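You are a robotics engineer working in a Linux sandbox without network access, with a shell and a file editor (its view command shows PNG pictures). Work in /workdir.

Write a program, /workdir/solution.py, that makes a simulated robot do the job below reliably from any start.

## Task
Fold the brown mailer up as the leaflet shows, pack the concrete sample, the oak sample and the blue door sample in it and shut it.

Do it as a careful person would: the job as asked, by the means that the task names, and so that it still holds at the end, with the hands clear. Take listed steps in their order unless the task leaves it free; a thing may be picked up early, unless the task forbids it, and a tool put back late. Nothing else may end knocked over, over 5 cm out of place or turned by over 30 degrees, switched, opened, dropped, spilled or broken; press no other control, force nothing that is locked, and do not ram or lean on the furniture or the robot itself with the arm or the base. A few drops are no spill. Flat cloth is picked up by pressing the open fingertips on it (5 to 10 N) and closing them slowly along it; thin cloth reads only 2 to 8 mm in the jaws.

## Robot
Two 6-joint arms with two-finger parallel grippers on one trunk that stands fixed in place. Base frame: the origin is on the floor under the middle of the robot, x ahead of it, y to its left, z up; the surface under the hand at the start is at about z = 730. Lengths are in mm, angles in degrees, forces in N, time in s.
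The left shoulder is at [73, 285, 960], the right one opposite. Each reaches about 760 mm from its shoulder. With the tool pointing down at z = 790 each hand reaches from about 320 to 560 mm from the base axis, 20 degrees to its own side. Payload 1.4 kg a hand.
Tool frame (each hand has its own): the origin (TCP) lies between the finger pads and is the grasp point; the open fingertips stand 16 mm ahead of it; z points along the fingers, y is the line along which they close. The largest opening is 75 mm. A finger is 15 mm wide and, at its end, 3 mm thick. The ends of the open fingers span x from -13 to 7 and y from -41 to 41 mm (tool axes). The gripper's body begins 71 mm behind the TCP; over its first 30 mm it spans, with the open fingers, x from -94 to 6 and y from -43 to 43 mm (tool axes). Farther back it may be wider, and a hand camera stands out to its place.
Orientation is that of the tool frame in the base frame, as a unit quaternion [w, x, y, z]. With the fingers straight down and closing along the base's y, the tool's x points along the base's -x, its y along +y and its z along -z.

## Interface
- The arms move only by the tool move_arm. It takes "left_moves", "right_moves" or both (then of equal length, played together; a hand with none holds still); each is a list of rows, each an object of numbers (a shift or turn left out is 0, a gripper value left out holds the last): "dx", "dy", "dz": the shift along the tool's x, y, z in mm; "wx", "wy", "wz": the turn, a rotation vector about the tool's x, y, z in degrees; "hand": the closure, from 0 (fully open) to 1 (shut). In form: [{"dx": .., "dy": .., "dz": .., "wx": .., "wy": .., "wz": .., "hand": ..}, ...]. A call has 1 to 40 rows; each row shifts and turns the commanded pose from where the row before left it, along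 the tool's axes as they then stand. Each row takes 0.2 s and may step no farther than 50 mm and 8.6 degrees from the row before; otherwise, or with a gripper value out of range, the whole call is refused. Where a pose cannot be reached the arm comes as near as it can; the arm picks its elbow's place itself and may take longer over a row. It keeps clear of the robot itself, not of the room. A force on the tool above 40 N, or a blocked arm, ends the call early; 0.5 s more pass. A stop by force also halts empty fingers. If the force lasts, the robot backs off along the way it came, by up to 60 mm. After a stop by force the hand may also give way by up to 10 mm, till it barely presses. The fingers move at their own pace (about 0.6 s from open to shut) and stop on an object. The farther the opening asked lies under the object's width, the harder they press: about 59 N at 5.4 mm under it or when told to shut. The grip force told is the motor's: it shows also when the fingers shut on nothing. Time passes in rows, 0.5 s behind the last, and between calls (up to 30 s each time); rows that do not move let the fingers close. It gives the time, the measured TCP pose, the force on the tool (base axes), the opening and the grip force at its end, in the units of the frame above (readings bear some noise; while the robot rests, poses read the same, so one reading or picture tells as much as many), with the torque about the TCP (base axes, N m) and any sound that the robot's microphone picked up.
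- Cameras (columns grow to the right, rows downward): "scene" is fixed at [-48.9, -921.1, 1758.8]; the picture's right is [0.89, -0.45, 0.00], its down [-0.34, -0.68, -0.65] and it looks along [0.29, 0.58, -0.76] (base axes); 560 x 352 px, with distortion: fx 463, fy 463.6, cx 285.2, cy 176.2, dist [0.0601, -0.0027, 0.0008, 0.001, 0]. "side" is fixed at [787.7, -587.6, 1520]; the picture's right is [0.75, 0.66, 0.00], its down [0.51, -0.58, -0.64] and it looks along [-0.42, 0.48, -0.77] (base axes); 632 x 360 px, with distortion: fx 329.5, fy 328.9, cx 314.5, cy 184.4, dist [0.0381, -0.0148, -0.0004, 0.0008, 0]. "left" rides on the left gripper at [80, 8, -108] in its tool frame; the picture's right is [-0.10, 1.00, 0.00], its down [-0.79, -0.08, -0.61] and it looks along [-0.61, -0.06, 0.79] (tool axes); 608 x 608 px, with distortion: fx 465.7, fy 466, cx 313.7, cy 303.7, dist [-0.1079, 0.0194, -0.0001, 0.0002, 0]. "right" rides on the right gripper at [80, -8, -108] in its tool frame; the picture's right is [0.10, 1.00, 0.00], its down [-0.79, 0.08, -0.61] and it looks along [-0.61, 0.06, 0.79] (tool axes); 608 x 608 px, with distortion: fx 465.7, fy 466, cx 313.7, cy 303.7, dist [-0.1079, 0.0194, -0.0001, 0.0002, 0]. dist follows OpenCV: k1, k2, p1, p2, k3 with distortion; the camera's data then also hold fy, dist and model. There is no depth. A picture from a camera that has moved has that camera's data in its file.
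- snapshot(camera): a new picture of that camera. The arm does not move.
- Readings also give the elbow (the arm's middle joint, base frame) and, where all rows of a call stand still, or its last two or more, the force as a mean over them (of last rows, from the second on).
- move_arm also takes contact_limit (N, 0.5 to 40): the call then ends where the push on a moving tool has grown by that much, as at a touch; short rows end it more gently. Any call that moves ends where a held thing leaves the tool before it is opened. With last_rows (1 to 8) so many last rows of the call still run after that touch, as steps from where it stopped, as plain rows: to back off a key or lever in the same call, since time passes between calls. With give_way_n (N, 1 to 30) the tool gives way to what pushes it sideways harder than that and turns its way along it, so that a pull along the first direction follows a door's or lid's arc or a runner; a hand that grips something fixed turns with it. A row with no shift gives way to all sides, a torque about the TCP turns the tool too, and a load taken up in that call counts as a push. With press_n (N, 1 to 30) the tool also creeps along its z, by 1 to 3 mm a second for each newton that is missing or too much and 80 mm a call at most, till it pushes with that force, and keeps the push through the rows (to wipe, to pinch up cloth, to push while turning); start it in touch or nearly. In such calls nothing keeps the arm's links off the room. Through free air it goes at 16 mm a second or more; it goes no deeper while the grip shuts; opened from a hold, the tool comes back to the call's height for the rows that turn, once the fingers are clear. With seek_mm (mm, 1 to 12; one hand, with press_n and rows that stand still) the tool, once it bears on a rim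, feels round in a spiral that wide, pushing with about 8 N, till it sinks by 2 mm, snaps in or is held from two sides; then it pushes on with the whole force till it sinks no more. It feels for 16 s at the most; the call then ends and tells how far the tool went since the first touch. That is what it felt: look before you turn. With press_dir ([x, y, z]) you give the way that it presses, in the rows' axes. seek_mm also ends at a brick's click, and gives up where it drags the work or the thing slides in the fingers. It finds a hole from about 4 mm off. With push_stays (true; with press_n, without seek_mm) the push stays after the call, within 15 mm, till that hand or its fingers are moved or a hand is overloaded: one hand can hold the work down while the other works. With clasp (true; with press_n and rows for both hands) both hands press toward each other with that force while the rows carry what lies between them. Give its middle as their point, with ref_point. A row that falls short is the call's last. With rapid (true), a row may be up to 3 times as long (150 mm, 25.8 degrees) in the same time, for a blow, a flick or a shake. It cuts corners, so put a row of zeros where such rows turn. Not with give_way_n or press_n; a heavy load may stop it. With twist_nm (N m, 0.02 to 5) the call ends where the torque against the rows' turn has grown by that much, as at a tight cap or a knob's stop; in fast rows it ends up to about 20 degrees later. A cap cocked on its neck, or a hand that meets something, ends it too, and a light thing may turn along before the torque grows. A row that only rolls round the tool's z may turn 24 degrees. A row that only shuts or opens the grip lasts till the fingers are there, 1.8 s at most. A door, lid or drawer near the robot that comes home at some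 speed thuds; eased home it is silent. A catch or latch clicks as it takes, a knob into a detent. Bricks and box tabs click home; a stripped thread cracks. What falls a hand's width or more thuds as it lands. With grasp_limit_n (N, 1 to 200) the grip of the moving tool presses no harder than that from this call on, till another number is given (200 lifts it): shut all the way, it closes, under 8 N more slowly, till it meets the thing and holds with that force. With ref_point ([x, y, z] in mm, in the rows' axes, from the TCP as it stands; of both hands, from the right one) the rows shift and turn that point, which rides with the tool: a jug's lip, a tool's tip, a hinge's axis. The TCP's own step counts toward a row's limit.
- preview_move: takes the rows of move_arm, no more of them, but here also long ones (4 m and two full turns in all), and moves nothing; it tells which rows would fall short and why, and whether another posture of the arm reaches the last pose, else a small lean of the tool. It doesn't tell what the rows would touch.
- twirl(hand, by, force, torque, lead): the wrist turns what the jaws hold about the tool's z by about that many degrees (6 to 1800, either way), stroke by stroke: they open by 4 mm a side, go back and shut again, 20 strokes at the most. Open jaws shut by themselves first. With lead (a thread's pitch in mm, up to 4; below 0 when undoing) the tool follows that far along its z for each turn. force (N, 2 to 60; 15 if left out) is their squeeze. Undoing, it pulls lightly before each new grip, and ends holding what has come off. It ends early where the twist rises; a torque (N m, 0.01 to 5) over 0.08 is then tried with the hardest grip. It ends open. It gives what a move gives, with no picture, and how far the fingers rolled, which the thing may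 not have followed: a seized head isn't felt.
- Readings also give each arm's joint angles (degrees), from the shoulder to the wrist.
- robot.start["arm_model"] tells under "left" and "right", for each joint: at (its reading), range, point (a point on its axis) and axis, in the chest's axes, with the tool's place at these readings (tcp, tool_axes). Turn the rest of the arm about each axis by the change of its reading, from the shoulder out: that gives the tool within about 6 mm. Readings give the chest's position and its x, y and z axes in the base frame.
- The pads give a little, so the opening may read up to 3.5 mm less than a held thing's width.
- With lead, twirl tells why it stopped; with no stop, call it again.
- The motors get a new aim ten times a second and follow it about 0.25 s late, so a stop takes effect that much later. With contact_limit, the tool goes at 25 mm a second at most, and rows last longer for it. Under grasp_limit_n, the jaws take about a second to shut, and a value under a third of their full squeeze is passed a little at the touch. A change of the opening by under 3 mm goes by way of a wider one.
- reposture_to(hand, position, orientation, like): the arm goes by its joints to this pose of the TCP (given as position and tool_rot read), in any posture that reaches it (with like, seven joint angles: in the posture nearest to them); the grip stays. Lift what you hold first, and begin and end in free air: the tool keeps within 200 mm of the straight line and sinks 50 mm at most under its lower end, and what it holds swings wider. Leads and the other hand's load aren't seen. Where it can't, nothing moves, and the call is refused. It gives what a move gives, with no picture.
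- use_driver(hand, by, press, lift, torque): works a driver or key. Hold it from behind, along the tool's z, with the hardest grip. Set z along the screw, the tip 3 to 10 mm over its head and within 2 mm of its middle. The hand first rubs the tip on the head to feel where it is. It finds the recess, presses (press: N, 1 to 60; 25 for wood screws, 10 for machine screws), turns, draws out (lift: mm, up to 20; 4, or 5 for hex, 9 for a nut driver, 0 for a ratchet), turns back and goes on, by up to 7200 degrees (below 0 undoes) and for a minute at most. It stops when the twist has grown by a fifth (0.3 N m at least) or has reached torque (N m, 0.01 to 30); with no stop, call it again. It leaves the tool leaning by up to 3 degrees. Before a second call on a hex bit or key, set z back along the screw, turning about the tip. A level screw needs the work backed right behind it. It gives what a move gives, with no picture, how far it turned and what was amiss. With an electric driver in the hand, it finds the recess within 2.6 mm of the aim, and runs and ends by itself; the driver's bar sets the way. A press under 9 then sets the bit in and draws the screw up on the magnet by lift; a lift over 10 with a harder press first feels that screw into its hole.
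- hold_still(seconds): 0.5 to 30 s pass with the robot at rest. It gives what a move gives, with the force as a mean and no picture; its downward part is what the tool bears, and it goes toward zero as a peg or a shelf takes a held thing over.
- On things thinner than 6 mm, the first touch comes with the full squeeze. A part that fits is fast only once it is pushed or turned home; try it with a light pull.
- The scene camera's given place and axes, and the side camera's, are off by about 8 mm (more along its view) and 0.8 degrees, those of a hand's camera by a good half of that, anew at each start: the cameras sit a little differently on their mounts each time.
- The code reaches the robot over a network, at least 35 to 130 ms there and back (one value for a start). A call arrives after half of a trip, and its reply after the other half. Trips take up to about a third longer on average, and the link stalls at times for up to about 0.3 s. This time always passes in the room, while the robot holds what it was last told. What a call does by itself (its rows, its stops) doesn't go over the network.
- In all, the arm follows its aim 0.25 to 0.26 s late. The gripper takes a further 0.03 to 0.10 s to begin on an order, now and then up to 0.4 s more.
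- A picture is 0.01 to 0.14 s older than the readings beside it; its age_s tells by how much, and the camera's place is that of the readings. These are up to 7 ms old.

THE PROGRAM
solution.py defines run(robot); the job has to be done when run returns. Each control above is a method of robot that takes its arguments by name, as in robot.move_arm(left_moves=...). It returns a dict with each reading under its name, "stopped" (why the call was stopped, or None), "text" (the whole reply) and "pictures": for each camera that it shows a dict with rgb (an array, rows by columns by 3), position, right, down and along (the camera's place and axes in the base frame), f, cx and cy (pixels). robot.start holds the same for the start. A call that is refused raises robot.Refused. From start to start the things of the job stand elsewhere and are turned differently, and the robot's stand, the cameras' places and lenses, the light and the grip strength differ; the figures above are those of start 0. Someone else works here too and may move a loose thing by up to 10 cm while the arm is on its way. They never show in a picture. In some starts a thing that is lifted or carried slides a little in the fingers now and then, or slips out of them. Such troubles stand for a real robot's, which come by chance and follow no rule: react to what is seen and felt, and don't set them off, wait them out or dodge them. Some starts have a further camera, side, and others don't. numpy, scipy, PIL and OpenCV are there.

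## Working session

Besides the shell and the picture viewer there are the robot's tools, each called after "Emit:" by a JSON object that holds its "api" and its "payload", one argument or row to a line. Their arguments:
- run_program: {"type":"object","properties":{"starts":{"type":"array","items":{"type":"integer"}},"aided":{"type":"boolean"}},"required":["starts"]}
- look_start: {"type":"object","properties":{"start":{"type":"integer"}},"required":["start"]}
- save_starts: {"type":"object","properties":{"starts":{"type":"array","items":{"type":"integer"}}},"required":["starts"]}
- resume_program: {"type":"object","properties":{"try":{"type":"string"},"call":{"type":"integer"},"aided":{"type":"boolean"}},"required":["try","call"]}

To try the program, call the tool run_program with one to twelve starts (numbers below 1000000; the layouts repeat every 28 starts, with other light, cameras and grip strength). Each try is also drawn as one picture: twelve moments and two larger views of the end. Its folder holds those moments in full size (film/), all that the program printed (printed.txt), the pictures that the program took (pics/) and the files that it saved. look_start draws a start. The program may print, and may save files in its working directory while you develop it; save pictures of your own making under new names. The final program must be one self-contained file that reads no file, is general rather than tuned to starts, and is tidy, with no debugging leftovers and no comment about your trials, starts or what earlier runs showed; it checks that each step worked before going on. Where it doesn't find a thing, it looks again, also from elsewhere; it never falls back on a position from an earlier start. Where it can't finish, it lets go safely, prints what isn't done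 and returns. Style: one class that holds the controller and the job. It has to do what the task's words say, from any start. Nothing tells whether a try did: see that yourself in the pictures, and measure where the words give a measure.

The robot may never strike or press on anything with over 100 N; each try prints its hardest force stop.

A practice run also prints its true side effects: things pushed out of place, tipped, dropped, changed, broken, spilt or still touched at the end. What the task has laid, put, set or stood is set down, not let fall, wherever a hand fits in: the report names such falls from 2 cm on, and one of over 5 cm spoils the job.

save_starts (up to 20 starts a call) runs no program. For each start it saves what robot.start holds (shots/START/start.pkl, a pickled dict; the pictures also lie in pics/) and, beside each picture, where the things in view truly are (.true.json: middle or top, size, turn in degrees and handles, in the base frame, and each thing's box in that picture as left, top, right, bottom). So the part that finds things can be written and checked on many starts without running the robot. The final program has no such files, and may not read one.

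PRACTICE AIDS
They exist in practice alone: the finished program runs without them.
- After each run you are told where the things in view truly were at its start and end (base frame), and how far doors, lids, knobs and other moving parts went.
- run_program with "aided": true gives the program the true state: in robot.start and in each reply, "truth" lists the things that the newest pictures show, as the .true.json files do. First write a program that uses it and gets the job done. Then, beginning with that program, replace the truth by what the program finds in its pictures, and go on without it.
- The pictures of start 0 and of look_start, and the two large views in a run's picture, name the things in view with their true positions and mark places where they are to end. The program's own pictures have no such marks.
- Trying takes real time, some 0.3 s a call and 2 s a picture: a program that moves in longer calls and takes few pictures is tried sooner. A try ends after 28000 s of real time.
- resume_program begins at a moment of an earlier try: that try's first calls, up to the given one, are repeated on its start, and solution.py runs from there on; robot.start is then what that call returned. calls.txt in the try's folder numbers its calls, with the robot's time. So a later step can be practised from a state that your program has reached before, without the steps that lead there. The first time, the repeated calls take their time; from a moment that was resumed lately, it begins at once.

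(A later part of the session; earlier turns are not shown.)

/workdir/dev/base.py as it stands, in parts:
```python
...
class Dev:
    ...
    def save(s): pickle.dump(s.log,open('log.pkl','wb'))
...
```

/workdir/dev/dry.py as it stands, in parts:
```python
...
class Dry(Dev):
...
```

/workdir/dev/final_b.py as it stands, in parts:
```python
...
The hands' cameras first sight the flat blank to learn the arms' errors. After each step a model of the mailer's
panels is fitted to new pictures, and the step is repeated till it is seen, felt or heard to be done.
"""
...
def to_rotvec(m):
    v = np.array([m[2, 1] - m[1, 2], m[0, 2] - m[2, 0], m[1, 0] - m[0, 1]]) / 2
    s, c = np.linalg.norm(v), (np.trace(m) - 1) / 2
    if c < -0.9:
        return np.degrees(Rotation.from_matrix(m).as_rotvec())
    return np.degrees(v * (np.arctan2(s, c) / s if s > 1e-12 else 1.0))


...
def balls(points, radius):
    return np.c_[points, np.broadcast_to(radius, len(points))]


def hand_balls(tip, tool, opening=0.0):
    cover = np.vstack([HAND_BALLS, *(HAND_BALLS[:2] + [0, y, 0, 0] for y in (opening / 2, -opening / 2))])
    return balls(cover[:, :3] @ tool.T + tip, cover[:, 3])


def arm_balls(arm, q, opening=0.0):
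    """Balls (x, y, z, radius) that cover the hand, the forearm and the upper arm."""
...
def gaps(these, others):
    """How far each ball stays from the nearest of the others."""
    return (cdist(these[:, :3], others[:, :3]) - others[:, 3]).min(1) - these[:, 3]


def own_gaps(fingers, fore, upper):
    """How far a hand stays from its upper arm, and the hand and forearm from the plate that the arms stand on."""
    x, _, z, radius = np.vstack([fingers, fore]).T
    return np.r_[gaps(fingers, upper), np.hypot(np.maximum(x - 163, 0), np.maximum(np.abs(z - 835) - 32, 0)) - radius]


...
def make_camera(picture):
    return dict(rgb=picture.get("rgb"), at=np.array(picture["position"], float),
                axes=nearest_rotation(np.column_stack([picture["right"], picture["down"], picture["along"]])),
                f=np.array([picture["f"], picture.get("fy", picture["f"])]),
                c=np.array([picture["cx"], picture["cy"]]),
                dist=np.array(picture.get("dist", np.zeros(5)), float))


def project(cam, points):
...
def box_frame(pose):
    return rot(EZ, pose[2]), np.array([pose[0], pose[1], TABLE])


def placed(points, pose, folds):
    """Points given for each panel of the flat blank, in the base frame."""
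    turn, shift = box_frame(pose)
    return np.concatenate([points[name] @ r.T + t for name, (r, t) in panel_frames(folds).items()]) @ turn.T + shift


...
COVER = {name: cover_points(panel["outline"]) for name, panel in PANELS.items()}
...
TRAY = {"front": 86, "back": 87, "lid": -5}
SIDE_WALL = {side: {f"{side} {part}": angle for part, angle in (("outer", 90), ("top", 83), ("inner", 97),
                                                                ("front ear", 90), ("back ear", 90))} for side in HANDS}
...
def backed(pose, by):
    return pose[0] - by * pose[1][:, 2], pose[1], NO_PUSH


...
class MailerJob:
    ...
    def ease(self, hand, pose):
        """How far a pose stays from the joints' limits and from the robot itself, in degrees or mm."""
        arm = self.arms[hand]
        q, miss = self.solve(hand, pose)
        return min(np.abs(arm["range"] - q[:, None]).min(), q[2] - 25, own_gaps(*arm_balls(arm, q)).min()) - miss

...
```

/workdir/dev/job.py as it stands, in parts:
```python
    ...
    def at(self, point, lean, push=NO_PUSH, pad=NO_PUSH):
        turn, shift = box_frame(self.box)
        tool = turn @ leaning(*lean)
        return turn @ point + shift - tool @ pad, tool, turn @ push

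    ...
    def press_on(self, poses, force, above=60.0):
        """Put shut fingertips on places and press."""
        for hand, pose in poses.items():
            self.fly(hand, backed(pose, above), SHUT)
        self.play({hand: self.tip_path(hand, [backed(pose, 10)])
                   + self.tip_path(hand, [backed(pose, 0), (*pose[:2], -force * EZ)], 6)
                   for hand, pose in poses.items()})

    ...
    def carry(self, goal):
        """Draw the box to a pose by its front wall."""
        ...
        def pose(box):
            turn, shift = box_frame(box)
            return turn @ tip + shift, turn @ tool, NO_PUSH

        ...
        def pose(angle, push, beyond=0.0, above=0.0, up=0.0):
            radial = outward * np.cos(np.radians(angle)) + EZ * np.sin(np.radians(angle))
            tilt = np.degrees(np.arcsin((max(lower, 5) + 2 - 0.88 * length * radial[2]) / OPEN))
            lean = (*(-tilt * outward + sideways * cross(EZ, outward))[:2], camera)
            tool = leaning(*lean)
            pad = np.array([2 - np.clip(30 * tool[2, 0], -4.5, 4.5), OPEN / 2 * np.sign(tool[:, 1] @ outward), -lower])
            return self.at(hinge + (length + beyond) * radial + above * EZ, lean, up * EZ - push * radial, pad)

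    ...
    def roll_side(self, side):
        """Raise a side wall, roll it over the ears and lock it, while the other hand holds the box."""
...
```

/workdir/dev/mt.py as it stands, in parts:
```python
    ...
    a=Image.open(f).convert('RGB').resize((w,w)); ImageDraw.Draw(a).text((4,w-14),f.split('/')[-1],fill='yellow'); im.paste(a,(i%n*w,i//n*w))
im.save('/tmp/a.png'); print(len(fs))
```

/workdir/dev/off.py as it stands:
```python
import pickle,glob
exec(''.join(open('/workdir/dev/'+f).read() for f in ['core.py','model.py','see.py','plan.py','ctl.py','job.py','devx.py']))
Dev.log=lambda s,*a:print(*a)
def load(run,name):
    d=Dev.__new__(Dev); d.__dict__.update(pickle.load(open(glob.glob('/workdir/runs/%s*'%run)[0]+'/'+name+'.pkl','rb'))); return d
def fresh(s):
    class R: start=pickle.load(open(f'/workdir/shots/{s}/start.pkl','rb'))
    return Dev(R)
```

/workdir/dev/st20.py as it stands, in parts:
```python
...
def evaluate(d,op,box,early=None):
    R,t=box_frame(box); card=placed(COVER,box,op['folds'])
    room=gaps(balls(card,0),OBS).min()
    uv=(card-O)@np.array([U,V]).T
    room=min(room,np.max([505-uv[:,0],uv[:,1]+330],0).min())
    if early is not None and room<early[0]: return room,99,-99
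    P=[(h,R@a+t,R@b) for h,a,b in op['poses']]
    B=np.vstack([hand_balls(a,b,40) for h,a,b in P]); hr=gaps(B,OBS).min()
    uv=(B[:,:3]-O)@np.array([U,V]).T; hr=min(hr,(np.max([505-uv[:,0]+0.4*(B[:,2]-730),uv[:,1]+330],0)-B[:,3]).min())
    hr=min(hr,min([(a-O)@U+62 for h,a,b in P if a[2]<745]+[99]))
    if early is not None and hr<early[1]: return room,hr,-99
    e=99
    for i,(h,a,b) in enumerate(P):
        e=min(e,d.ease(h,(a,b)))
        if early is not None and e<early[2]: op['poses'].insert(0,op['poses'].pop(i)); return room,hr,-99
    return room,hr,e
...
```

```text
start 157: the program ran to its end; ended at 1060 s after 616 calls; force stops 0; side effects: none; picture: runs/082_start157/film.png
truly, at the start (base frame, mm): brown mailer middle [497.0, -192.0, 731.0], turned 170.0 degrees; concrete sample middle [383.0, 34.0, 738.0], turned -111.0 degrees; brown mailer inside top [496.0, -196.0, 733.0], turned 170.0 degrees; oak sample middle [540.0, 173.0, 738.0], turned -31.0 degrees; blue door sample middle [514.0, 70.0, 738.0], turned 167.0 degrees; soap pump middle [390.0, 425.0, 778.0], turned -90.0 degrees; swivel spout middle [509.0, 387.0, 842.0], turned 50.0 degrees; soap pump flange middle [320.0, 425.0, 760.0], turned -90.0 degrees; spout bush middle [300.0, 325.0, 747.0], turned -90.0 degrees; spout trim ring middle [370.0, 325.0, 736.0], turned -90.0 degrees; soap nozzle middle [461.0, 311.0, 742.0], turned 80.0 degrees; brown mailer right inner wall middle [281.0, -154.0, 731.0], turned to 0.0 degrees (shut 90.0, open 0.0); brown mailer right wall top middle [320.0, -161.0, 731.0], turned to 0.0 degrees (shut 90.0, open 0.0); brown mailer right outer wall middle [359.0, -168.0, 731.0], turned to 0.0 degrees (shut 90.0, open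 0.0); brown mailer right back ear middle [355.0, -265.0, 731.0], turned to 0.0 degrees (shut 90.0, open 0.0); brown mailer right front ear middle [388.0, -75.0, 731.0], turned to -0.0 degrees (shut 90.0, open 0.0)
truly, at the end (base frame, mm): brown mailer middle [389.0, -43.0, 731.0], turned -91.0 degrees; concrete sample middle [389.0, -103.0, 741.0], turned -85.0 degrees; brown mailer inside top [393.0, -43.0, 733.0], turned -91.0 degrees; oak sample middle [385.0, 16.0, 741.0], turned -95.0 degrees; blue door sample middle [387.0, -44.0, 741.0], turned -91.0 degrees; brown mailer left wall top middle [390.0, 57.0, 805.0], turned to 81.6 degrees (shut 90.0, open 0.0); brown mailer left front ear middle [354.0, 57.0, 768.0], turned to 89.5 degrees (shut 90.0, open 0.0); brown mailer left lid wing middle [391.0, 48.0, 775.0], turned to 91.5 degrees (shut 90.0, open 0.0); brown mailer right wall top middle [388.0, -143.0, 805.0], turned to 83.7 degrees (shut 90.0, open 0.0); brown mailer left outer wall middle [390.0, 60.0, 768.0], turned to 89.7 degrees (shut 90.0, open 0.0); brown mailer left inner wall middle [390.0, 53.0, 770.0], turned to 97.7 degrees (shut 90.0, open 0.0); brown mailer lid middle [389.0, -43.0, 802.0], turned to 91.2 degrees (shut 90.0, open 0.0); brown mailer left back ear middle [423.0, 56.0, 766.0], turned to 89.6 degrees (shut 90.0, open 0.0); brown mailer right front ear middle [352.0, -143.0, 768.0], turned to 89.5 degrees (shut 90.0, open 0.0); brown mailer front wall middle [325.0, -42.0, 768.0], turned to 86.5 degrees (shut 90.0, open 0.0); brown mailer tuck flap middle [330.0, -42.0, 767.0], turned to 88.4 degrees (shut 90.0, open 0.0)
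truly, parts that move: brown mailer right inner wall turns from 90 (shut) to 0 (open) degrees: 0 at the start, -0.2 to 111.1 on the way, 95.7 at the end; brown mailer right wall top turns from 90 (shut) to 0 (open) degrees: 0 at the start, -0.1 to 98.7 on the way, 83.7 at the end; brown mailer right outer wall turns from 90 (shut) to 0 (open) degrees: 0 at the start, -0.1 to 90.3 on the way, 89.6 at the end; brown mailer right back ear turns from 90 (shut) to 0 (open) degrees: 0 at the start, -1.3 to 152.9 on the way, 89.6 at the end; brown mailer right front ear turns from 90 (shut) to 0 (open) degrees: -0 at the start, -23.4 to 151.5 on the way, 89.5 at the end; brown mailer right lid wing turns from 90 (shut) to 0 (open) degrees: 0 at the start, 0 to 170.2 on the way, 89.2 at the end; brown mailer lid turns from 90 (shut) to 0 (open) degrees: -0 at the start, -20.4 to 91.2 on the way, 91.2 at the end; brown mailer back wall turns from 90 (shut) to 0 (open) degrees: -0 at the start, -0 to 91.1 on the way, 91 at the end
The finger slipped off a flap's edge.
The mailer is folded, packed and shut.
t1060 {'Rw': 89, 'Rbe': 90, 'Rt': 84, 'Ri': 96, 'Ro': 90, 'lid': 91, 'back': 91, 'tuck': 88, 'Rfe': 90, 'front': 86, 'Lfe': 90, 'Lo': 90, 'Lt': 82, 'Lbe': 90, 'Li': 98, 'Lw': 92}

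start 158: the program ran to its end; ended at 1075 s after 592 calls; force stops 0; side effects: none; picture: runs/082_start158/film.png
truly, at the start (base frame, mm): brown mailer middle [408.0, -212.0, 731.0], turned -116.0 degrees; concrete sample middle [437.0, 198.0, 738.0], turned -21.0 degrees; brown mailer inside top [412.0, -213.0, 733.0], turned -116.0 degrees; oak sample middle [306.0, 191.0, 738.0], turned -17.0 degrees; blue door sample middle [614.0, 69.0, 738.0], turned 63.0 degrees; brown mailer front wall middle [321.0, -168.0, 731.0], turned to 0.0 degrees (shut 90.0, open 0.0); brown mailer left front ear middle [378.0, -54.0, 731.0], turned to -0.0 degrees (shut 90.0, open 0.0); brown mailer left outer wall middle [470.0, -86.0, 731.0], turned to 0.0 degrees (shut 90.0, open 0.0); brown mailer left wall top middle [488.0, -50.0, 731.0], turned to 0.0 degrees (shut 90.0, open 0.0); brown mailer back wall middle [496.0, -255.0, 731.0], turned to -0.0 degrees (shut 90.0, open 0.0); brown mailer right front ear middle [265.0, -283.0, 731.0], turned to -0.0 degrees (shut 90.0, open 0.0); brown mailer left back ear middle [552.0, -140.0, 731.0], turned to 0.0 degrees (shut 90.0, open 0.0); brown mailer left inner wall middle [505.0, -15.0, 731.0], turned to 0.0 degrees (shut 90.0, open 0.0); brown mailer right outer wall middle [347.0, -337.0, 731.0], turned to 0.0 degrees (shut 90.0, open 0.0); brown mailer right wall top middle [329.0, -373.0, 731.0], turned to 0.0 degrees (shut 90.0, open 0.0); brown mailer right back ear middle [439.0, -369.0, 731.0], turned to 0.0 degrees (shut 90.0, open 0.0)
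truly, at the end (base frame, mm): brown mailer middle [392.0, -46.0, 731.0], turned -91.0 degrees; concrete sample middle [390.0, -103.0, 741.0], turned -89.0 degrees; brown mailer inside top [396.0, -46.0, 733.0], turned -91.0 degrees; oak sample middle [391.0, 16.0, 741.0], turned -95.0 degrees; blue door sample middle [393.0, -43.0, 741.0], turned 89.0 degrees; brown mailer left wall top middle [394.0, 54.0, 805.0], turned to 82.7 degrees (shut 90.0, open 0.0); brown mailer left front ear middle [357.0, 54.0, 768.0], turned to 89.5 degrees (shut 90.0, open 0.0); brown mailer right wall top middle [391.0, -146.0, 805.0], turned to 84.7 degrees (shut 90.0, open 0.0); brown mailer left lid wing middle [395.0, 45.0, 775.0], turned to 91.0 degrees (shut 90.0, open 0.0); brown mailer left outer wall middle [394.0, 57.0, 768.0], turned to 89.7 degrees (shut 90.0, open 0.0); brown mailer left inner wall middle [393.0, 50.0, 769.0], turned to 96.7 degrees (shut 90.0, open 0.0); brown mailer lid middle [393.0, -46.0, 802.0], turned to 91.2 degrees (shut 90.0, open 0.0); brown mailer right front ear middle [355.0, -146.0, 768.0], turned to 89.5 degrees (shut 90.0, open 0.0); brown mailer left back ear middle [427.0, 54.0, 766.0], turned to 89.6 degrees (shut 90.0, open 0.0); brown mailer right outer wall middle [391.0, -150.0, 768.0], turned to 89.6 degrees (shut 90.0, open 0.0); brown mailer right lid wing middle [393.0, -138.0, 775.0], turned to 91.3 degrees (shut 90.0, open 0.0)
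truly, parts that move: brown mailer front wall turns from 90 (shut) to 0 (open) degrees: 0 at the start, 0 to 143.8 on the way, 86.4 at the end; brown mailer left front ear turns from 90 (shut) to 0 (open) degrees: -0 at the start, -19.9 to 147.6 on the way, 89.5 at the end; brown mailer left outer wall turns from 90 (shut) to 0 (open) degrees: 0 at the start, -0.2 to 90.3 on the way, 89.7 at the end; brown mailer left wall top turns from 90 (shut) to 0 (open) degrees: 0 at the start, -0.9 to 98.1 on the way, 82.7 at the end; brown mailer back wall turns from 90 (shut) to 0 (open) degrees: -0 at the start, -0.1 to 91.1 on the way, 91 at the end; brown mailer right front ear turns from 90 (shut) to 0 (open) degrees: -0 at the start, -19.9 to 151.4 on the way, 89.5 at the end; brown mailer left back ear turns from 90 (shut) to 0 (open) degrees: 0 at the start, -3.8 to 152.9 on the way, 89.6 at the end; brown mailer left inner wall turns from 90 (shut) to 0 (open) degrees: 0 at the start, -0.1 to 110.5 on the way, 96.7 at the end
The mailer is folded, packed and shut.
t1075 {'front': 86, 'Lfe': 90, 'Lo': 90, 'Lt': 83, 'back': 91, 'Rfe': 90, 'Lbe': 90, 'Li': 97, 'Ro': 90, 'Rt': 85, 'Rbe': 90, 'Ri': 95, 'Rw': 91, 'Lw': 91, 'lid': 91, 'tuck': 88}
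```

```bash
cd /workdir/runs; for s in 148 149 150 151 156; do echo == $s; grep -E " close |SAMPLES|grasp .*w[0-9] " 082_start$s/log.txt | grep -B1 -A2 "grasp .*w[0-9] " | cut -c1-140; done; for s in 148 151 155; do echo == $s; grep -B4 -A1 "STOP" 082_start$s/log.txt | grep -v fly | cut -c1-170; done
```

```text
== 148
70 close blue [444.   97.    7.5] 1,0/0 0.88
73    transfer>grasp l(-170 227 7) e(0 -0 1) F(-1 0 1) w0  
94 SAMPLES | concrete 1,0/-0 0.91 0.07 0.00 | oak 1,-0/1 0.81 0.42 0.32 | blue 1,-0/0 0.83 0.36 0.01
100 close concrete [353.    5.  166.5] 2,0/-0 0.90
== 149
938 close blue [456.5 212.  167.2] 2,1/0 0.85
941    transfer>grasp l(69 254 6) e(-1 0 -0) F(-0 -1 0) w0  
963 SAMPLES | blue -0,2/1 0.84 0.84 0.04
982 close blue [367.  216.   -7.5] 1,2/0 0.85
== 150
84 close blue [429. 127. 120.] -3,-6/-1 0.84
87    transfer>grasp l(260 216 7) e(1 -2 1) F(0 0 1) w0  
108 SAMPLES | concrete -3,-4/1 0.84 0.31 0.14 | oak -4,-5/1 0.85 0.45 0.31 | blue -2,-3/3 0.84 0.30
114 close blue [505.  116.  127.5] -1,-5/2 0.83
== 151
69 close oak [566.  202.   34.5] 0,7/-2 0.84
73    transfer>grasp l(-69 350 7) e(1 0 1) F(-0 1 1) w0  
94 SAMPLES | concrete -2,6/-2 0.78 0.26 0.08 | oak -3,4/0 0.83 0.34 0.21 | blue -3,4/1 0.79 0.27 0.03
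100 close concrete [395.5 243.  114. ] -2,2/-1 0.91
== 156
95 close oak [639.5  52.5  -3.8] -2,-2/0 0.65
99    transfer>grasp l(-80 353 7) e(1 -0 1) F(-0 0 -0) w0  
120 SAMPLES | concrete 1,-1/-1 0.89 0.27 0.15 | oak -3,0/-2 0.73 0.44 0.31 | blue 0,-2/0 0.82 0.32
152 SAMPLES | concrete 2,-1/0 0.87 0.25 0.22 | oak -2,-1/0 0.68 0.44 0.30 | blue 0,-2/0 0.82 0.34
== 148
150 slide [ 354.1 -125.7  -28.2] 30 34 [array([-20.,  20.,   5.]), array([260.,  40.,   5.])]
159    slide_blank>drag>press_on l(-24 22 2) e(-4 2 -3) F(3 -1 14) w0 r(256 38 2) e(-4 -2 -3) F(-1 -1 19) w0  
165 STOP stopped in row 29 (right hand): the force on the tool passed its limit at 40 N (the readings are from after the stop); the commanded pose is now the measured one
167    slide_blank>drag l(36 75 6) e(0 -0 1) F(-1 -0 1) w0 r(155 -181 4) e(1 -0 1) F(-0 0 3) w0 box(3 23 -44)  
== 151
161 slide [ 475.  -141.3  -26.8] 17 17 [array([-40., 200.,   5.]), array([40.,  0.,  5.])]
169    slide_blank>drag>press_on l(-42 199 3) e(-2 -1 -2) F(0 -1 16) w0 r(39 -0 3) e(-1 -0 -2) F(-0 -1 13) w0  
172 STOP stopped in row 12 (right hand): the force on the tool passed its limit at 40 N (the readings are from after the stop); the commanded pose is now the measured one
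174    slide_blank>drag l(-119 171 5) e(0 0 0) F(1 -1 0) w0 r(-39 -21 4) e(0 0 -0) F(-1 -1 1) w0 box(-57 -24 4)  
--
207 slide [ 340.4 -123.   -23.2] 29 36 [array([-20.,  40.,   5.]), array([180.,   0.,   5.])]
219    slide_blank>drag>press_on l(-22 39 2) e(-2 -1 -3) F(1 -2 13) w0 r(179 -1 3) e(-1 -1 -2) F(1 1 13) w0  
225 STOP stopped in row 30 (right hand): the force on the tool passed its limit at 40 N (the readings are from after the stop); the commanded pose is now the measured one
227    slide_blank>drag l(54 78 7) e(-1 -1 1) F(-2 1 0) w0 r(89 -115 5) e(1 1 1) F(0 -0 2) w0 box(9 8 -25)  
== 155
87 slide [ 360.9 -116.3  -33.1] 31 32 [array([-40.,  20.,   5.]), array([200.,  40.,   5.])]
96    slide_blank>drag>press_on l(-42 20 3) e(-2 0 -2) F(0 -0 14) w0 r(197 39 4) e(-3 -1 -1) F(1 1 17) w0  
102 STOP stopped in row 32 (left hand): the force on the tool passed its limit at 40 N (the readings are from after the stop); the commanded pose is now the measured one
104    slide_blank>drag l(16 79 7) e(1 -0 0) F(3 -0 1) w0 r(116 -132 6) e(2 0 1) F(-1 -1 4) w0 box(4 3 -39) Rw=1 Lbe=1 
```

```bash
cd /workdir/dev; cat > c.py <<'E'
exec(open('off.py').read())
st=pickle.load(open('/workdir/shots/20/start.pkl','rb'))
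xs,ys=np.arange(900,-250,-2.),np.arange(520,-1000,-2.)
G=np.stack([*np.meshgrid(xs,ys,indexing='ij'),np.full((len(xs),len(ys)),730.)],-1)
out=[]
for n in ('scene','side'):
    c=make_camera(st['pictures'][n]); p=project(c,G).astype(np.float32)
    im=cv2.remap(c['rgb'],p[...,0],p[...,1],cv2.INTER_CUBIC).copy()
    for x in range(-200,900,100): cv2.line(im,(0,(900-x)//2),(2000,(900-x)//2),(255,255,0),1); cv2.putText(im,str(x),(2,(900-x)//2-2),0,.4,(255,0,0))
    for y in range(-900,520,100): cv2.line(im,((520-y)//2,0),((520-y)//2,900),(255,255,0),1); cv2.putText(im,str(y),((520-y)//2+2,12),0,.4,(255,0,0))
    out.append(cv2.addWeighted(im,.5,cv2.remap(c['rgb'],p[...,0],p[...,1],cv2.INTER_CUBIC),.5,0))
cv2.imwrite('/tmp/a.png',np.vstack(out)[...,::-1])
E
python c.py; ls -d ../runs/*start20 ../runs/*start48 ../runs/*start76
```

```text
../runs/068_start48
../runs/070_start20
../runs/081_start20ls: cannot access '../runs/*start76': No such file or directory
```

View /tmp/a.png

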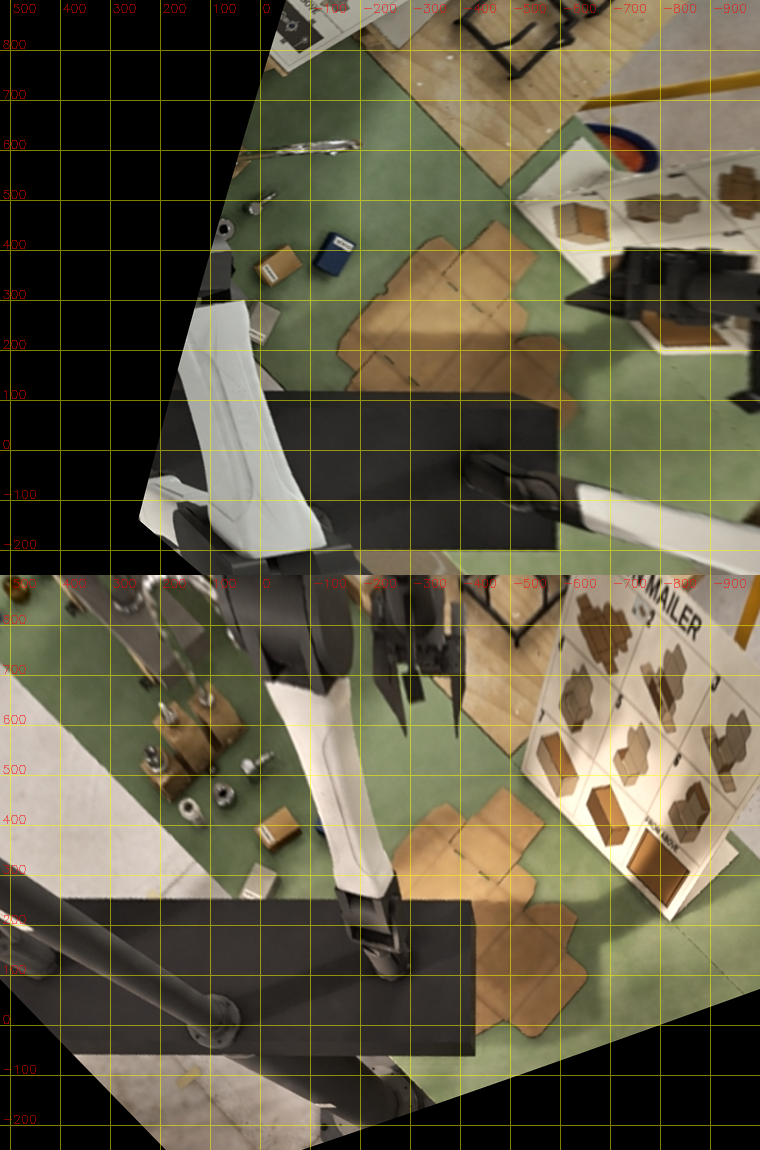

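```bash
cd /workdir/dev; python - <<'E'
s=open('st20.py').read()
s=s.replace("np.max([505-uv[:,0],uv[:,1]+330],0)","np.max([518-uv[:,0],uv[:,1]+385],0)").replace("np.max([505-uv[:,0]+0.4*(B[:,2]-730),uv[:,1]+330],0)","np.max([518-uv[:,0]+0.3*(B[:,2]-730),uv[:,1]+385],0)").replace("@U+62","@U+75")
open('st20.py','w').write(s)
E
cat > st21.py <<'E'
__name__='x'
exec(open('st20.py').read())
OPS=pickle.load(open('ops.pkl','rb')); d=fresh(20)
def rec(folds,box,f,locked=()):
    class R: start=pickle.load(open('/workdir/shots/20/start.pkl','rb'))
    s=Dry(R); s.box=np.array(box,float); s.folds=s.former=dict(folds); s.locked=set(locked); s.bring_to=lambda *a:None; s.look=lambda *a:None; s.log=lambda *a:None
    s.route=lambda h,g,o:[g]
    op=dict(box=s.box.copy(),folds=dict(folds),poses=[]); R_,t=box_frame(s.box); old=s.solve
    def solve(h,pose,seed=None):
        tip,tool=R_.T@(pose[0]-t),R_.T@pose[1]
        if all(hh!=h or np.linalg.norm(a-tip)+2.5*np.linalg.norm(to_rotvec(b.T@tool))>22 for hh,a,b in op['poses']): op['poses'].append((h,tip,tool))
        return old(h,pose,seed)
    s.solve=solve; f(s); return op
def join(*ops): return dict(ops[0],poses=[p for o in ops for p in o['poses']])
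CARRY=rec(OPS['back']['folds'],(430,-130,0),lambda s:s.carry(s.box))
backR=dict(OPS['back'],poses=[p for p in OPS['back']['poses'] if p[0]=='right'])
F=OPS['roll_side right ']['folds']; F={**F,'left inner':15,'right inner':15}
G={'flat':join(OPS['tuck'],OPS['pfront'],OPS['raise the front wall'],CARRY),
   'back':join(backR,CARRY),
   'ear1':join(OPS['fold_ear right back'],OPS['fold_ear left front'],CARRY),
   'ear2':join(OPS['fold_ear right front'],OPS['fold_ear left back'],CARRY),
   'side1':join(OPS['peel_side left '],OPS['peel_side right '],rec(F,(430,-100,15),lambda s:s.roll_side('left')),CARRY),
   'side1R':join(OPS['peel_side left '],OPS['peel_side right '],OPS['roll_side right '],CARRY),
   'side2':join(rec({**F,**TRAY,**SIDE_WALL['left']},(430,-130,0),lambda s:s.roll_side('right'),['left']),CARRY),
   'pack':join(*[OPS[k] for k in ('fold_wing left ','fold_wing right ','bend','shut')],dict(poses=[('right',a,b) for h,a,b in OPS['put_in']['poses']]),CARRY)}
if len(sys.argv)>1:
  for k in sys.argv[1:]:
    op=G[k]; res=[]
    for x,y,th in product(range(310,501,15),range(-290,-39,15),range(-30,31,6)):
        box=np.array([x,y,op['box'][2]+th-20*(k=='back')]); r=evaluate(d,op,box,(5,0,-2) if k not in('side2','pack','back') else (20,15,4))
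        if r[2]>-99: res.append((*box,*r))
    if not res: print(k,None); continue
    r=np.array(res); np.save('g_%s.npy'%k,r); sc=np.minimum(np.minimum(r[:,3],r[:,4])/2.5,r[:,5]); print(k,len(r),*[np.round(x).astype(int) for x in r[np.argsort(-sc)[:7]]],flush=True)
E
export OMP_NUM_THREADS=1; (timeout 560 python st21.py flat back ear1 side2 > s0.txt 2>&1 &); timeout 560 python st21.py ear2 side1 side1R pack > s1.txt 2>&1; sleep 15; cat s0.txt s1.txt
```

```text
flat 35 [ 370 -170  -91   17   24   13] [ 385 -185 -103   45   14    7] [ 385 -170 -103   30   14    7] [ 400 -170  -97   18   11    5] [ 385 -170  -91   11   19    5] [ 385 -170  -97   23   10   14] [ 400 -170 -103   27    9   14]
back 74 [ 460 -140 -102   56   63   25] [ 430 -140  -96   54   47   30] [ 460 -155 -102   46   55   25] [ 475 -140 -102   46   49   37] [ 460 -125 -102   41   61   25] [ 430 -125  -96   39   58   30] [ 415 -125  -96   40   69   15]
ear1 25 [ 340 -200  -17   19   27    6] [ 355 -260  -29   27   34    5] [ 355 -245  -29   14   32    5] [ 340 -230  -23   16   39    5] [ 325 -215  -17   35   44    4] [ 340 -245  -23   24   33    4] [ 325 -200  -17   25   35    3]
side2 87 [ 460 -215  -24   51   54   24] [ 430 -200  -18   52   54   19] [ 430 -170  -12   50   45   23] [ 430 -185  -18   44   57   19] [ 460 -230  -24   66   43   24] [ 475 -215  -24   50   43   27] [ 430 -215  -18   61   43   19]
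ear2 13 [ 400 -260    9   14   10    6] [ 400 -245    9   25    8    9] [ 430 -245   15   19    7    3] [ 415 -245   15   25   11    3] [ 415 -230   15   35    6    6] [ 400 -230    9   35    6   13] [ 370 -245    3   55    6    3]
side1 4 [ 415 -155   18    9   22    4] [ 415 -155   12    5    4    9] [ 415 -170   18   21   20    1] [ 415 -170   12   12    3    6]
side1R 3 [ 385 -170    6   17    6    5] [ 385 -155    6    6   16    5] [ 400 -215   -6    5    8    1]
pack None
```

```bash
cd /workdir/dev; cat > why.py <<'E'
import sys; sys.argv=['']
exec(open('st21.py').read())
NAMES=['bush','ring','noz0','noz1','noz2','flangeB','pumpB','pump','spoutB']+['stem']*6+['arc']*6
def why(k,box):
    op=G[k]; R,t=box_frame(box); card=placed(COVER,box,op['folds']); g=gaps(OBS,balls(card,0))
    print(k,box,np.round(evaluate(d,op,np.array(box,float))),'card',NAMES[g.argmin()],round(g.min()))
    for h,a,b in op['poses']:
        P=(R@a+t,R@b); B=hand_balls(*P,40); g=gaps(OBS,B); e=d.ease(h,P)
        uv=(B[:,:3]-O)@np.array([U,V]).T; bd=(np.max([518-uv[:,0]+0.3*(B[:,2]-730),uv[:,1]+385],0)-B[:,3])
        if g.min()<22 or e<12 or bd.min()<22:
            q=d.solve(h,P)[0]; print('   ',h,np.round(a),NAMES[g.argmin()],round(g.min()),'ball',gaps(B,OBS).argmin(),'board',round(bd.min()),bd.argmin(),'ease',round(e),np.round(q),'own',round(own_gaps(*arm_balls(d.arms[h],q)).min()))
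E
cat > c.py <<'E'
exec(open('why.py').read())
why('flat',(385,-175,-99));why('ear1',(345,-245,-25));why('ear2',(405,-238,10));why('side1',(415,-163,17));why('side1R',(385,-168,6));why('pack',(350,-70,0))
E
python c.py
```

```text
flat (385, -175, -99) [30. 12. 12.] card noz2 30
    left [-32. -34.  21.] noz2 173 ball 18 board 323 13 ease 12 [ 59.  73.  37.  63. 111.  53.] own 40
    left [-146.  -45.   10.] ring 12 ball 14 board 424 13 ease 45 [ 29.  49. 106.  -0.  47.  29.] own 97
    left [-125.  -45.    3.] ring 17 ball 14 board 410 13 ease 46 [ 31.  51. 104.  -3.  48.  33.] own 94
ear1 (345, -245, -25) [17. 37.  6.] card noz2 17
    right [  83. -191.   51.] noz2 444 ball 17 board 37 9 ease 6 [-43.  64.  68.  82.  61. -12.] own 96
    right [  83. -171.   26.] noz2 421 ball 17 board 37 9 ease 11 [-41.  66.  71.  77.  60. -10.] own 101
    right [ 25. -86.  34.] noz2 347 ball 17 board 215 14 ease 10 [-35.  23. 165. -41.  57.  59.] own 17
    right [ 33. -72.  34.] noz2 331 ball 17 board 224 14 ease 6 [-29.  28. 169. -59.  63.  66.] own 18
    right [ 49. -59.  31.] noz2 317 ball 17 board 226 14 ease 6 [-22.  35. 169. -72.  71.  71.] own 21
    right [ -14. -148.   85.] noz2 420 ball 17 board 236 14 ease 6 [-57.   2. 157.  10.  50.  32.] own 6
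ear2 (405, -238, 10) [28.  7. 10.] card ring 44
    left [ 86. 191.  49.] stem 11 ball 9 board 361 3 ease 36 [24. 66. 61. 39. 41. 25.] own 198
    left [ 86. 171.  24.] stem 7 ball 9 board 349 3 ease 30 [25. 72. 55. 36. 41. 27.] own 182
    left [ 86. 146.  19.] stem 10 ball 9 board 329 20 ease 22 [28. 77. 47. 38. 42. 31.] own 167
    left [ 69. 146.  23.] noz1 12 ball 6 board 332 7 ease 44 [29. 65. 71. 18. 46. 40.] own 181
    left [ 61. 145.  25.] noz0 15 ball 14 board 343 13 ease 48 [30. 59. 84.  4. 50. 47.] own 160
    left [ 53. 145.  27.] noz0 16 ball 14 board 354 19 ease 53 [32. 55. 94. -8. 55. 54.] own 141
    right [-67. -56. 113.] arc 296 ball 13 board 188 12 ease 10 [  -7.   10.  121.   52.   68. -108.] own 145
side1 (415, -163, 17) [13. 17.  5.] card bush 13
    left [132.  38. 224.] arc 83 ball 17 board 329 19 ease 10 [ 49.  57.  35.  51. 135.  51.] own 201
    left [  0. 242.   4.] bush 17 ball 3 board 518 19 ease 21 [ 23.  38. 149. -53.  66.  50.] own 21
    left [-51.  99.  93.] ring 185 ball 17 board 428 20 ease 5 [ 64.  44.  79.  49. 130.  79.] own 5
side1R (385, -168, 6) [17.  7.  5.] card bush 17
    right [  -0. -265.   48.] noz2 404 ball 17 board 17 13 ease 11 [-36.  63.  65.  77.  46. -52.] own 119
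    right [  -0. -263.   11.] noz2 399 ball 17 board 7 13 ease 16 [-36.  67.  66.  72.  46. -52.] own 119
    right [  -0. -242.    4.] noz2 379 ball 17 board 22 13 ease 22 [-34.  64.  73.  66.  45. -50.] own 117
    left [-27. 100. 109.] ring 176 ball 17 board 437 19 ease 5 [ 64.  35.  94.  30. 134.  62.] own 5
    right [ -51. -100.   93.] noz2 292 ball 17 board 292 20 ease 6 [  5. -11. 157.  -7.  90.  -0.] own 6
pack (350, -70, 0) [ 37. -10.   4.] card ring 37
    left [ 36.  64. 308.] arc 208 ball 17 board 492 14 ease 4 [ 55.  36.  44.  84. 111. -38.] own 153
    left [95. 28. 62.] spoutB 20 ball 14 board 374 7 ease 30 [23. 59. 83.  8. 32. 39.] own 181
    left [87. 28. 39.] noz0 12 ball 6 board 373 7 ease 30 [23. 61. 85.  3. 32. 39.] own 173
    left [72. 28. 22.] noz0 -4 ball 6 board 378 13 ease 31 [24. 61. 90. -3. 33. 41.] own 158
    left [70. 53. 35.] ring 8 ball 4 board 401 13 ease 29 [21. 58. 93.  2. 31. 36.] own 156
    left [73. 90. 55.] pumpB -10 ball 14 board 430 13 ease 27 [16. 54. 94. 12. 29. 28.] own 160
```

```bash
cd /workdir/dev; cat > c.py <<'E'
import sys; part=sys.argv[1]
exec(open('why.py').read())
def scan(k,xs,ys,ths,early):
    op=G[k]; res=[]
    for box in product(xs,ys,ths):
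        r=evaluate(d,op,np.array(box,float),early)
        if r[2]>-99: res.append((*box,*r))
    if not res: print(k,None); return
    r=np.array(res); sc=np.minimum(np.minimum(r[:,3],r[:,4])/2.5,r[:,5]); print(k,len(r),*[np.round(x).astype(int) for x in r[np.argsort(-sc)[:8]]],flush=True)
if part=='0':
    st=pickle.load(open('/workdir/shots/20/start.pkl','rb'))
    for n,p in(('scene',(88,-595)),('side',(250,-430))):
        c=np.array(st['pictures'][n]['position']); print(n,[np.round(c+(np.r_[p,730]-c)*(c[2]-z)/(c[2]-730)) for z in(850,867)])
    scan('pack',range(310,420,15),range(-160,-39,15),range(-30,31,6),(15,5,2))
    G['wings']=join(*[OPS[k] for k in ('fold_wing left ','fold_wing right ','bend')],dict(poses=[('right',a,b) for h,a,b in OPS['put_in']['poses']]),CARRY)
    scan('wings',range(340,420,15),range(-130,-39,15),range(-24,13,6),(20,15,5))
    G['shut']=join(OPS['shut'],CARRY); scan('shut',range(340,420,20),range(-220,-99,20),range(-10,21,10),(20,25,15))
else:
    for xy,lean in (((-30,-215),(53,-10,285)),((-30,-215),(53,-10,105)),((-30,-215),(45,-5,180)),((30,-215),(50,-10,120)),((-30,205),(50,30,255)),((-30,205),(55,40,255))):
        k='back%s%s'%(xy,lean); G[k]=join(G['back'],rec(G['back']['folds'],(440,-140,-98),lambda s:s.press_on({'left':s.at([*xy,5],lean)},22,45) if 0 else [s.solve('left',backed(s.at([*xy,5],lean),b)) for b in (0,45)]))
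        scan(k,range(400,481,20),range(-160,-99,20),range(-104,-83,5),(15,10,3))
E
export OMP_NUM_THREADS=1; (timeout 560 python c.py 0 > s0.txt 2>&1 &); timeout 560 python c.py 1 > s1.txt 2>&1; sleep 45; cat s0.txt s1.txt
```

```text
scene [array([ 147., -431.,  850.]), array([ 156., -407.,  867.])]
side [array([ 162., -447.,  850.]), array([ 150., -449.,  867.])]
pack None
wings 19 [340 -55 -12  30  42  12] [340 -55  -6  32  57  12] [340 -70 -12  43  28  12] [340 -40   0  32  73  11] [340 -40  -6  24  61  13] [355 -55 -12  22  34  14] [340 -70  -6  42  55   9] [355 -70 -12  36  21  11]
shut 2 [ 340 -220    0  142   26   26] [ 340 -200   10  141   25   18]
back(-30, -215)(53, -10, 285) 13 [ 460 -140 -104   57   41   14] [ 460 -160 -104   50   59   14] [ 480 -160 -104   36   43   34] [ 480 -140 -104   50   34   34] [ 480 -140  -99   38   31   32] [ 480 -120  -99   30   29   32] [ 460 -120  -99   34   41   12] [ 460 -140  -99   46   45   11]
back(-30, -215)(53, -10, 105) 2 [ 480 -120  -94   28   14    8] [ 460 -160  -99   32   31    5]
back(-30, -215)(45, -5, 180) 24 [ 440 -140  -99   56   60   23] [ 440 -160  -99   46   45   23] [ 460 -140  -99   46   45   36] [ 480 -140 -104   50   40   34] [ 440 -120  -99   37   74   23] [ 460 -120 -104   37   56   14] [ 460 -140 -104   57   59   14] [ 460 -160 -104   50   63   14]
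back(30, -215)(50, -10, 120) 11 [ 480 -160 -104   36   45   16] [ 480 -140 -104   50   40   13] [ 480 -140  -99   38   31   16] [ 480 -120  -99   30   45   16] [ 480 -120 -104   32   36   10] [ 480 -160  -99   23   17   16] [ 480 -120  -94   28   14    9] [ 460 -100 -104   18   51    4]
back(-30, 205)(50, 30, 255) None
back(-30, 205)(55, 40, 255) None
```

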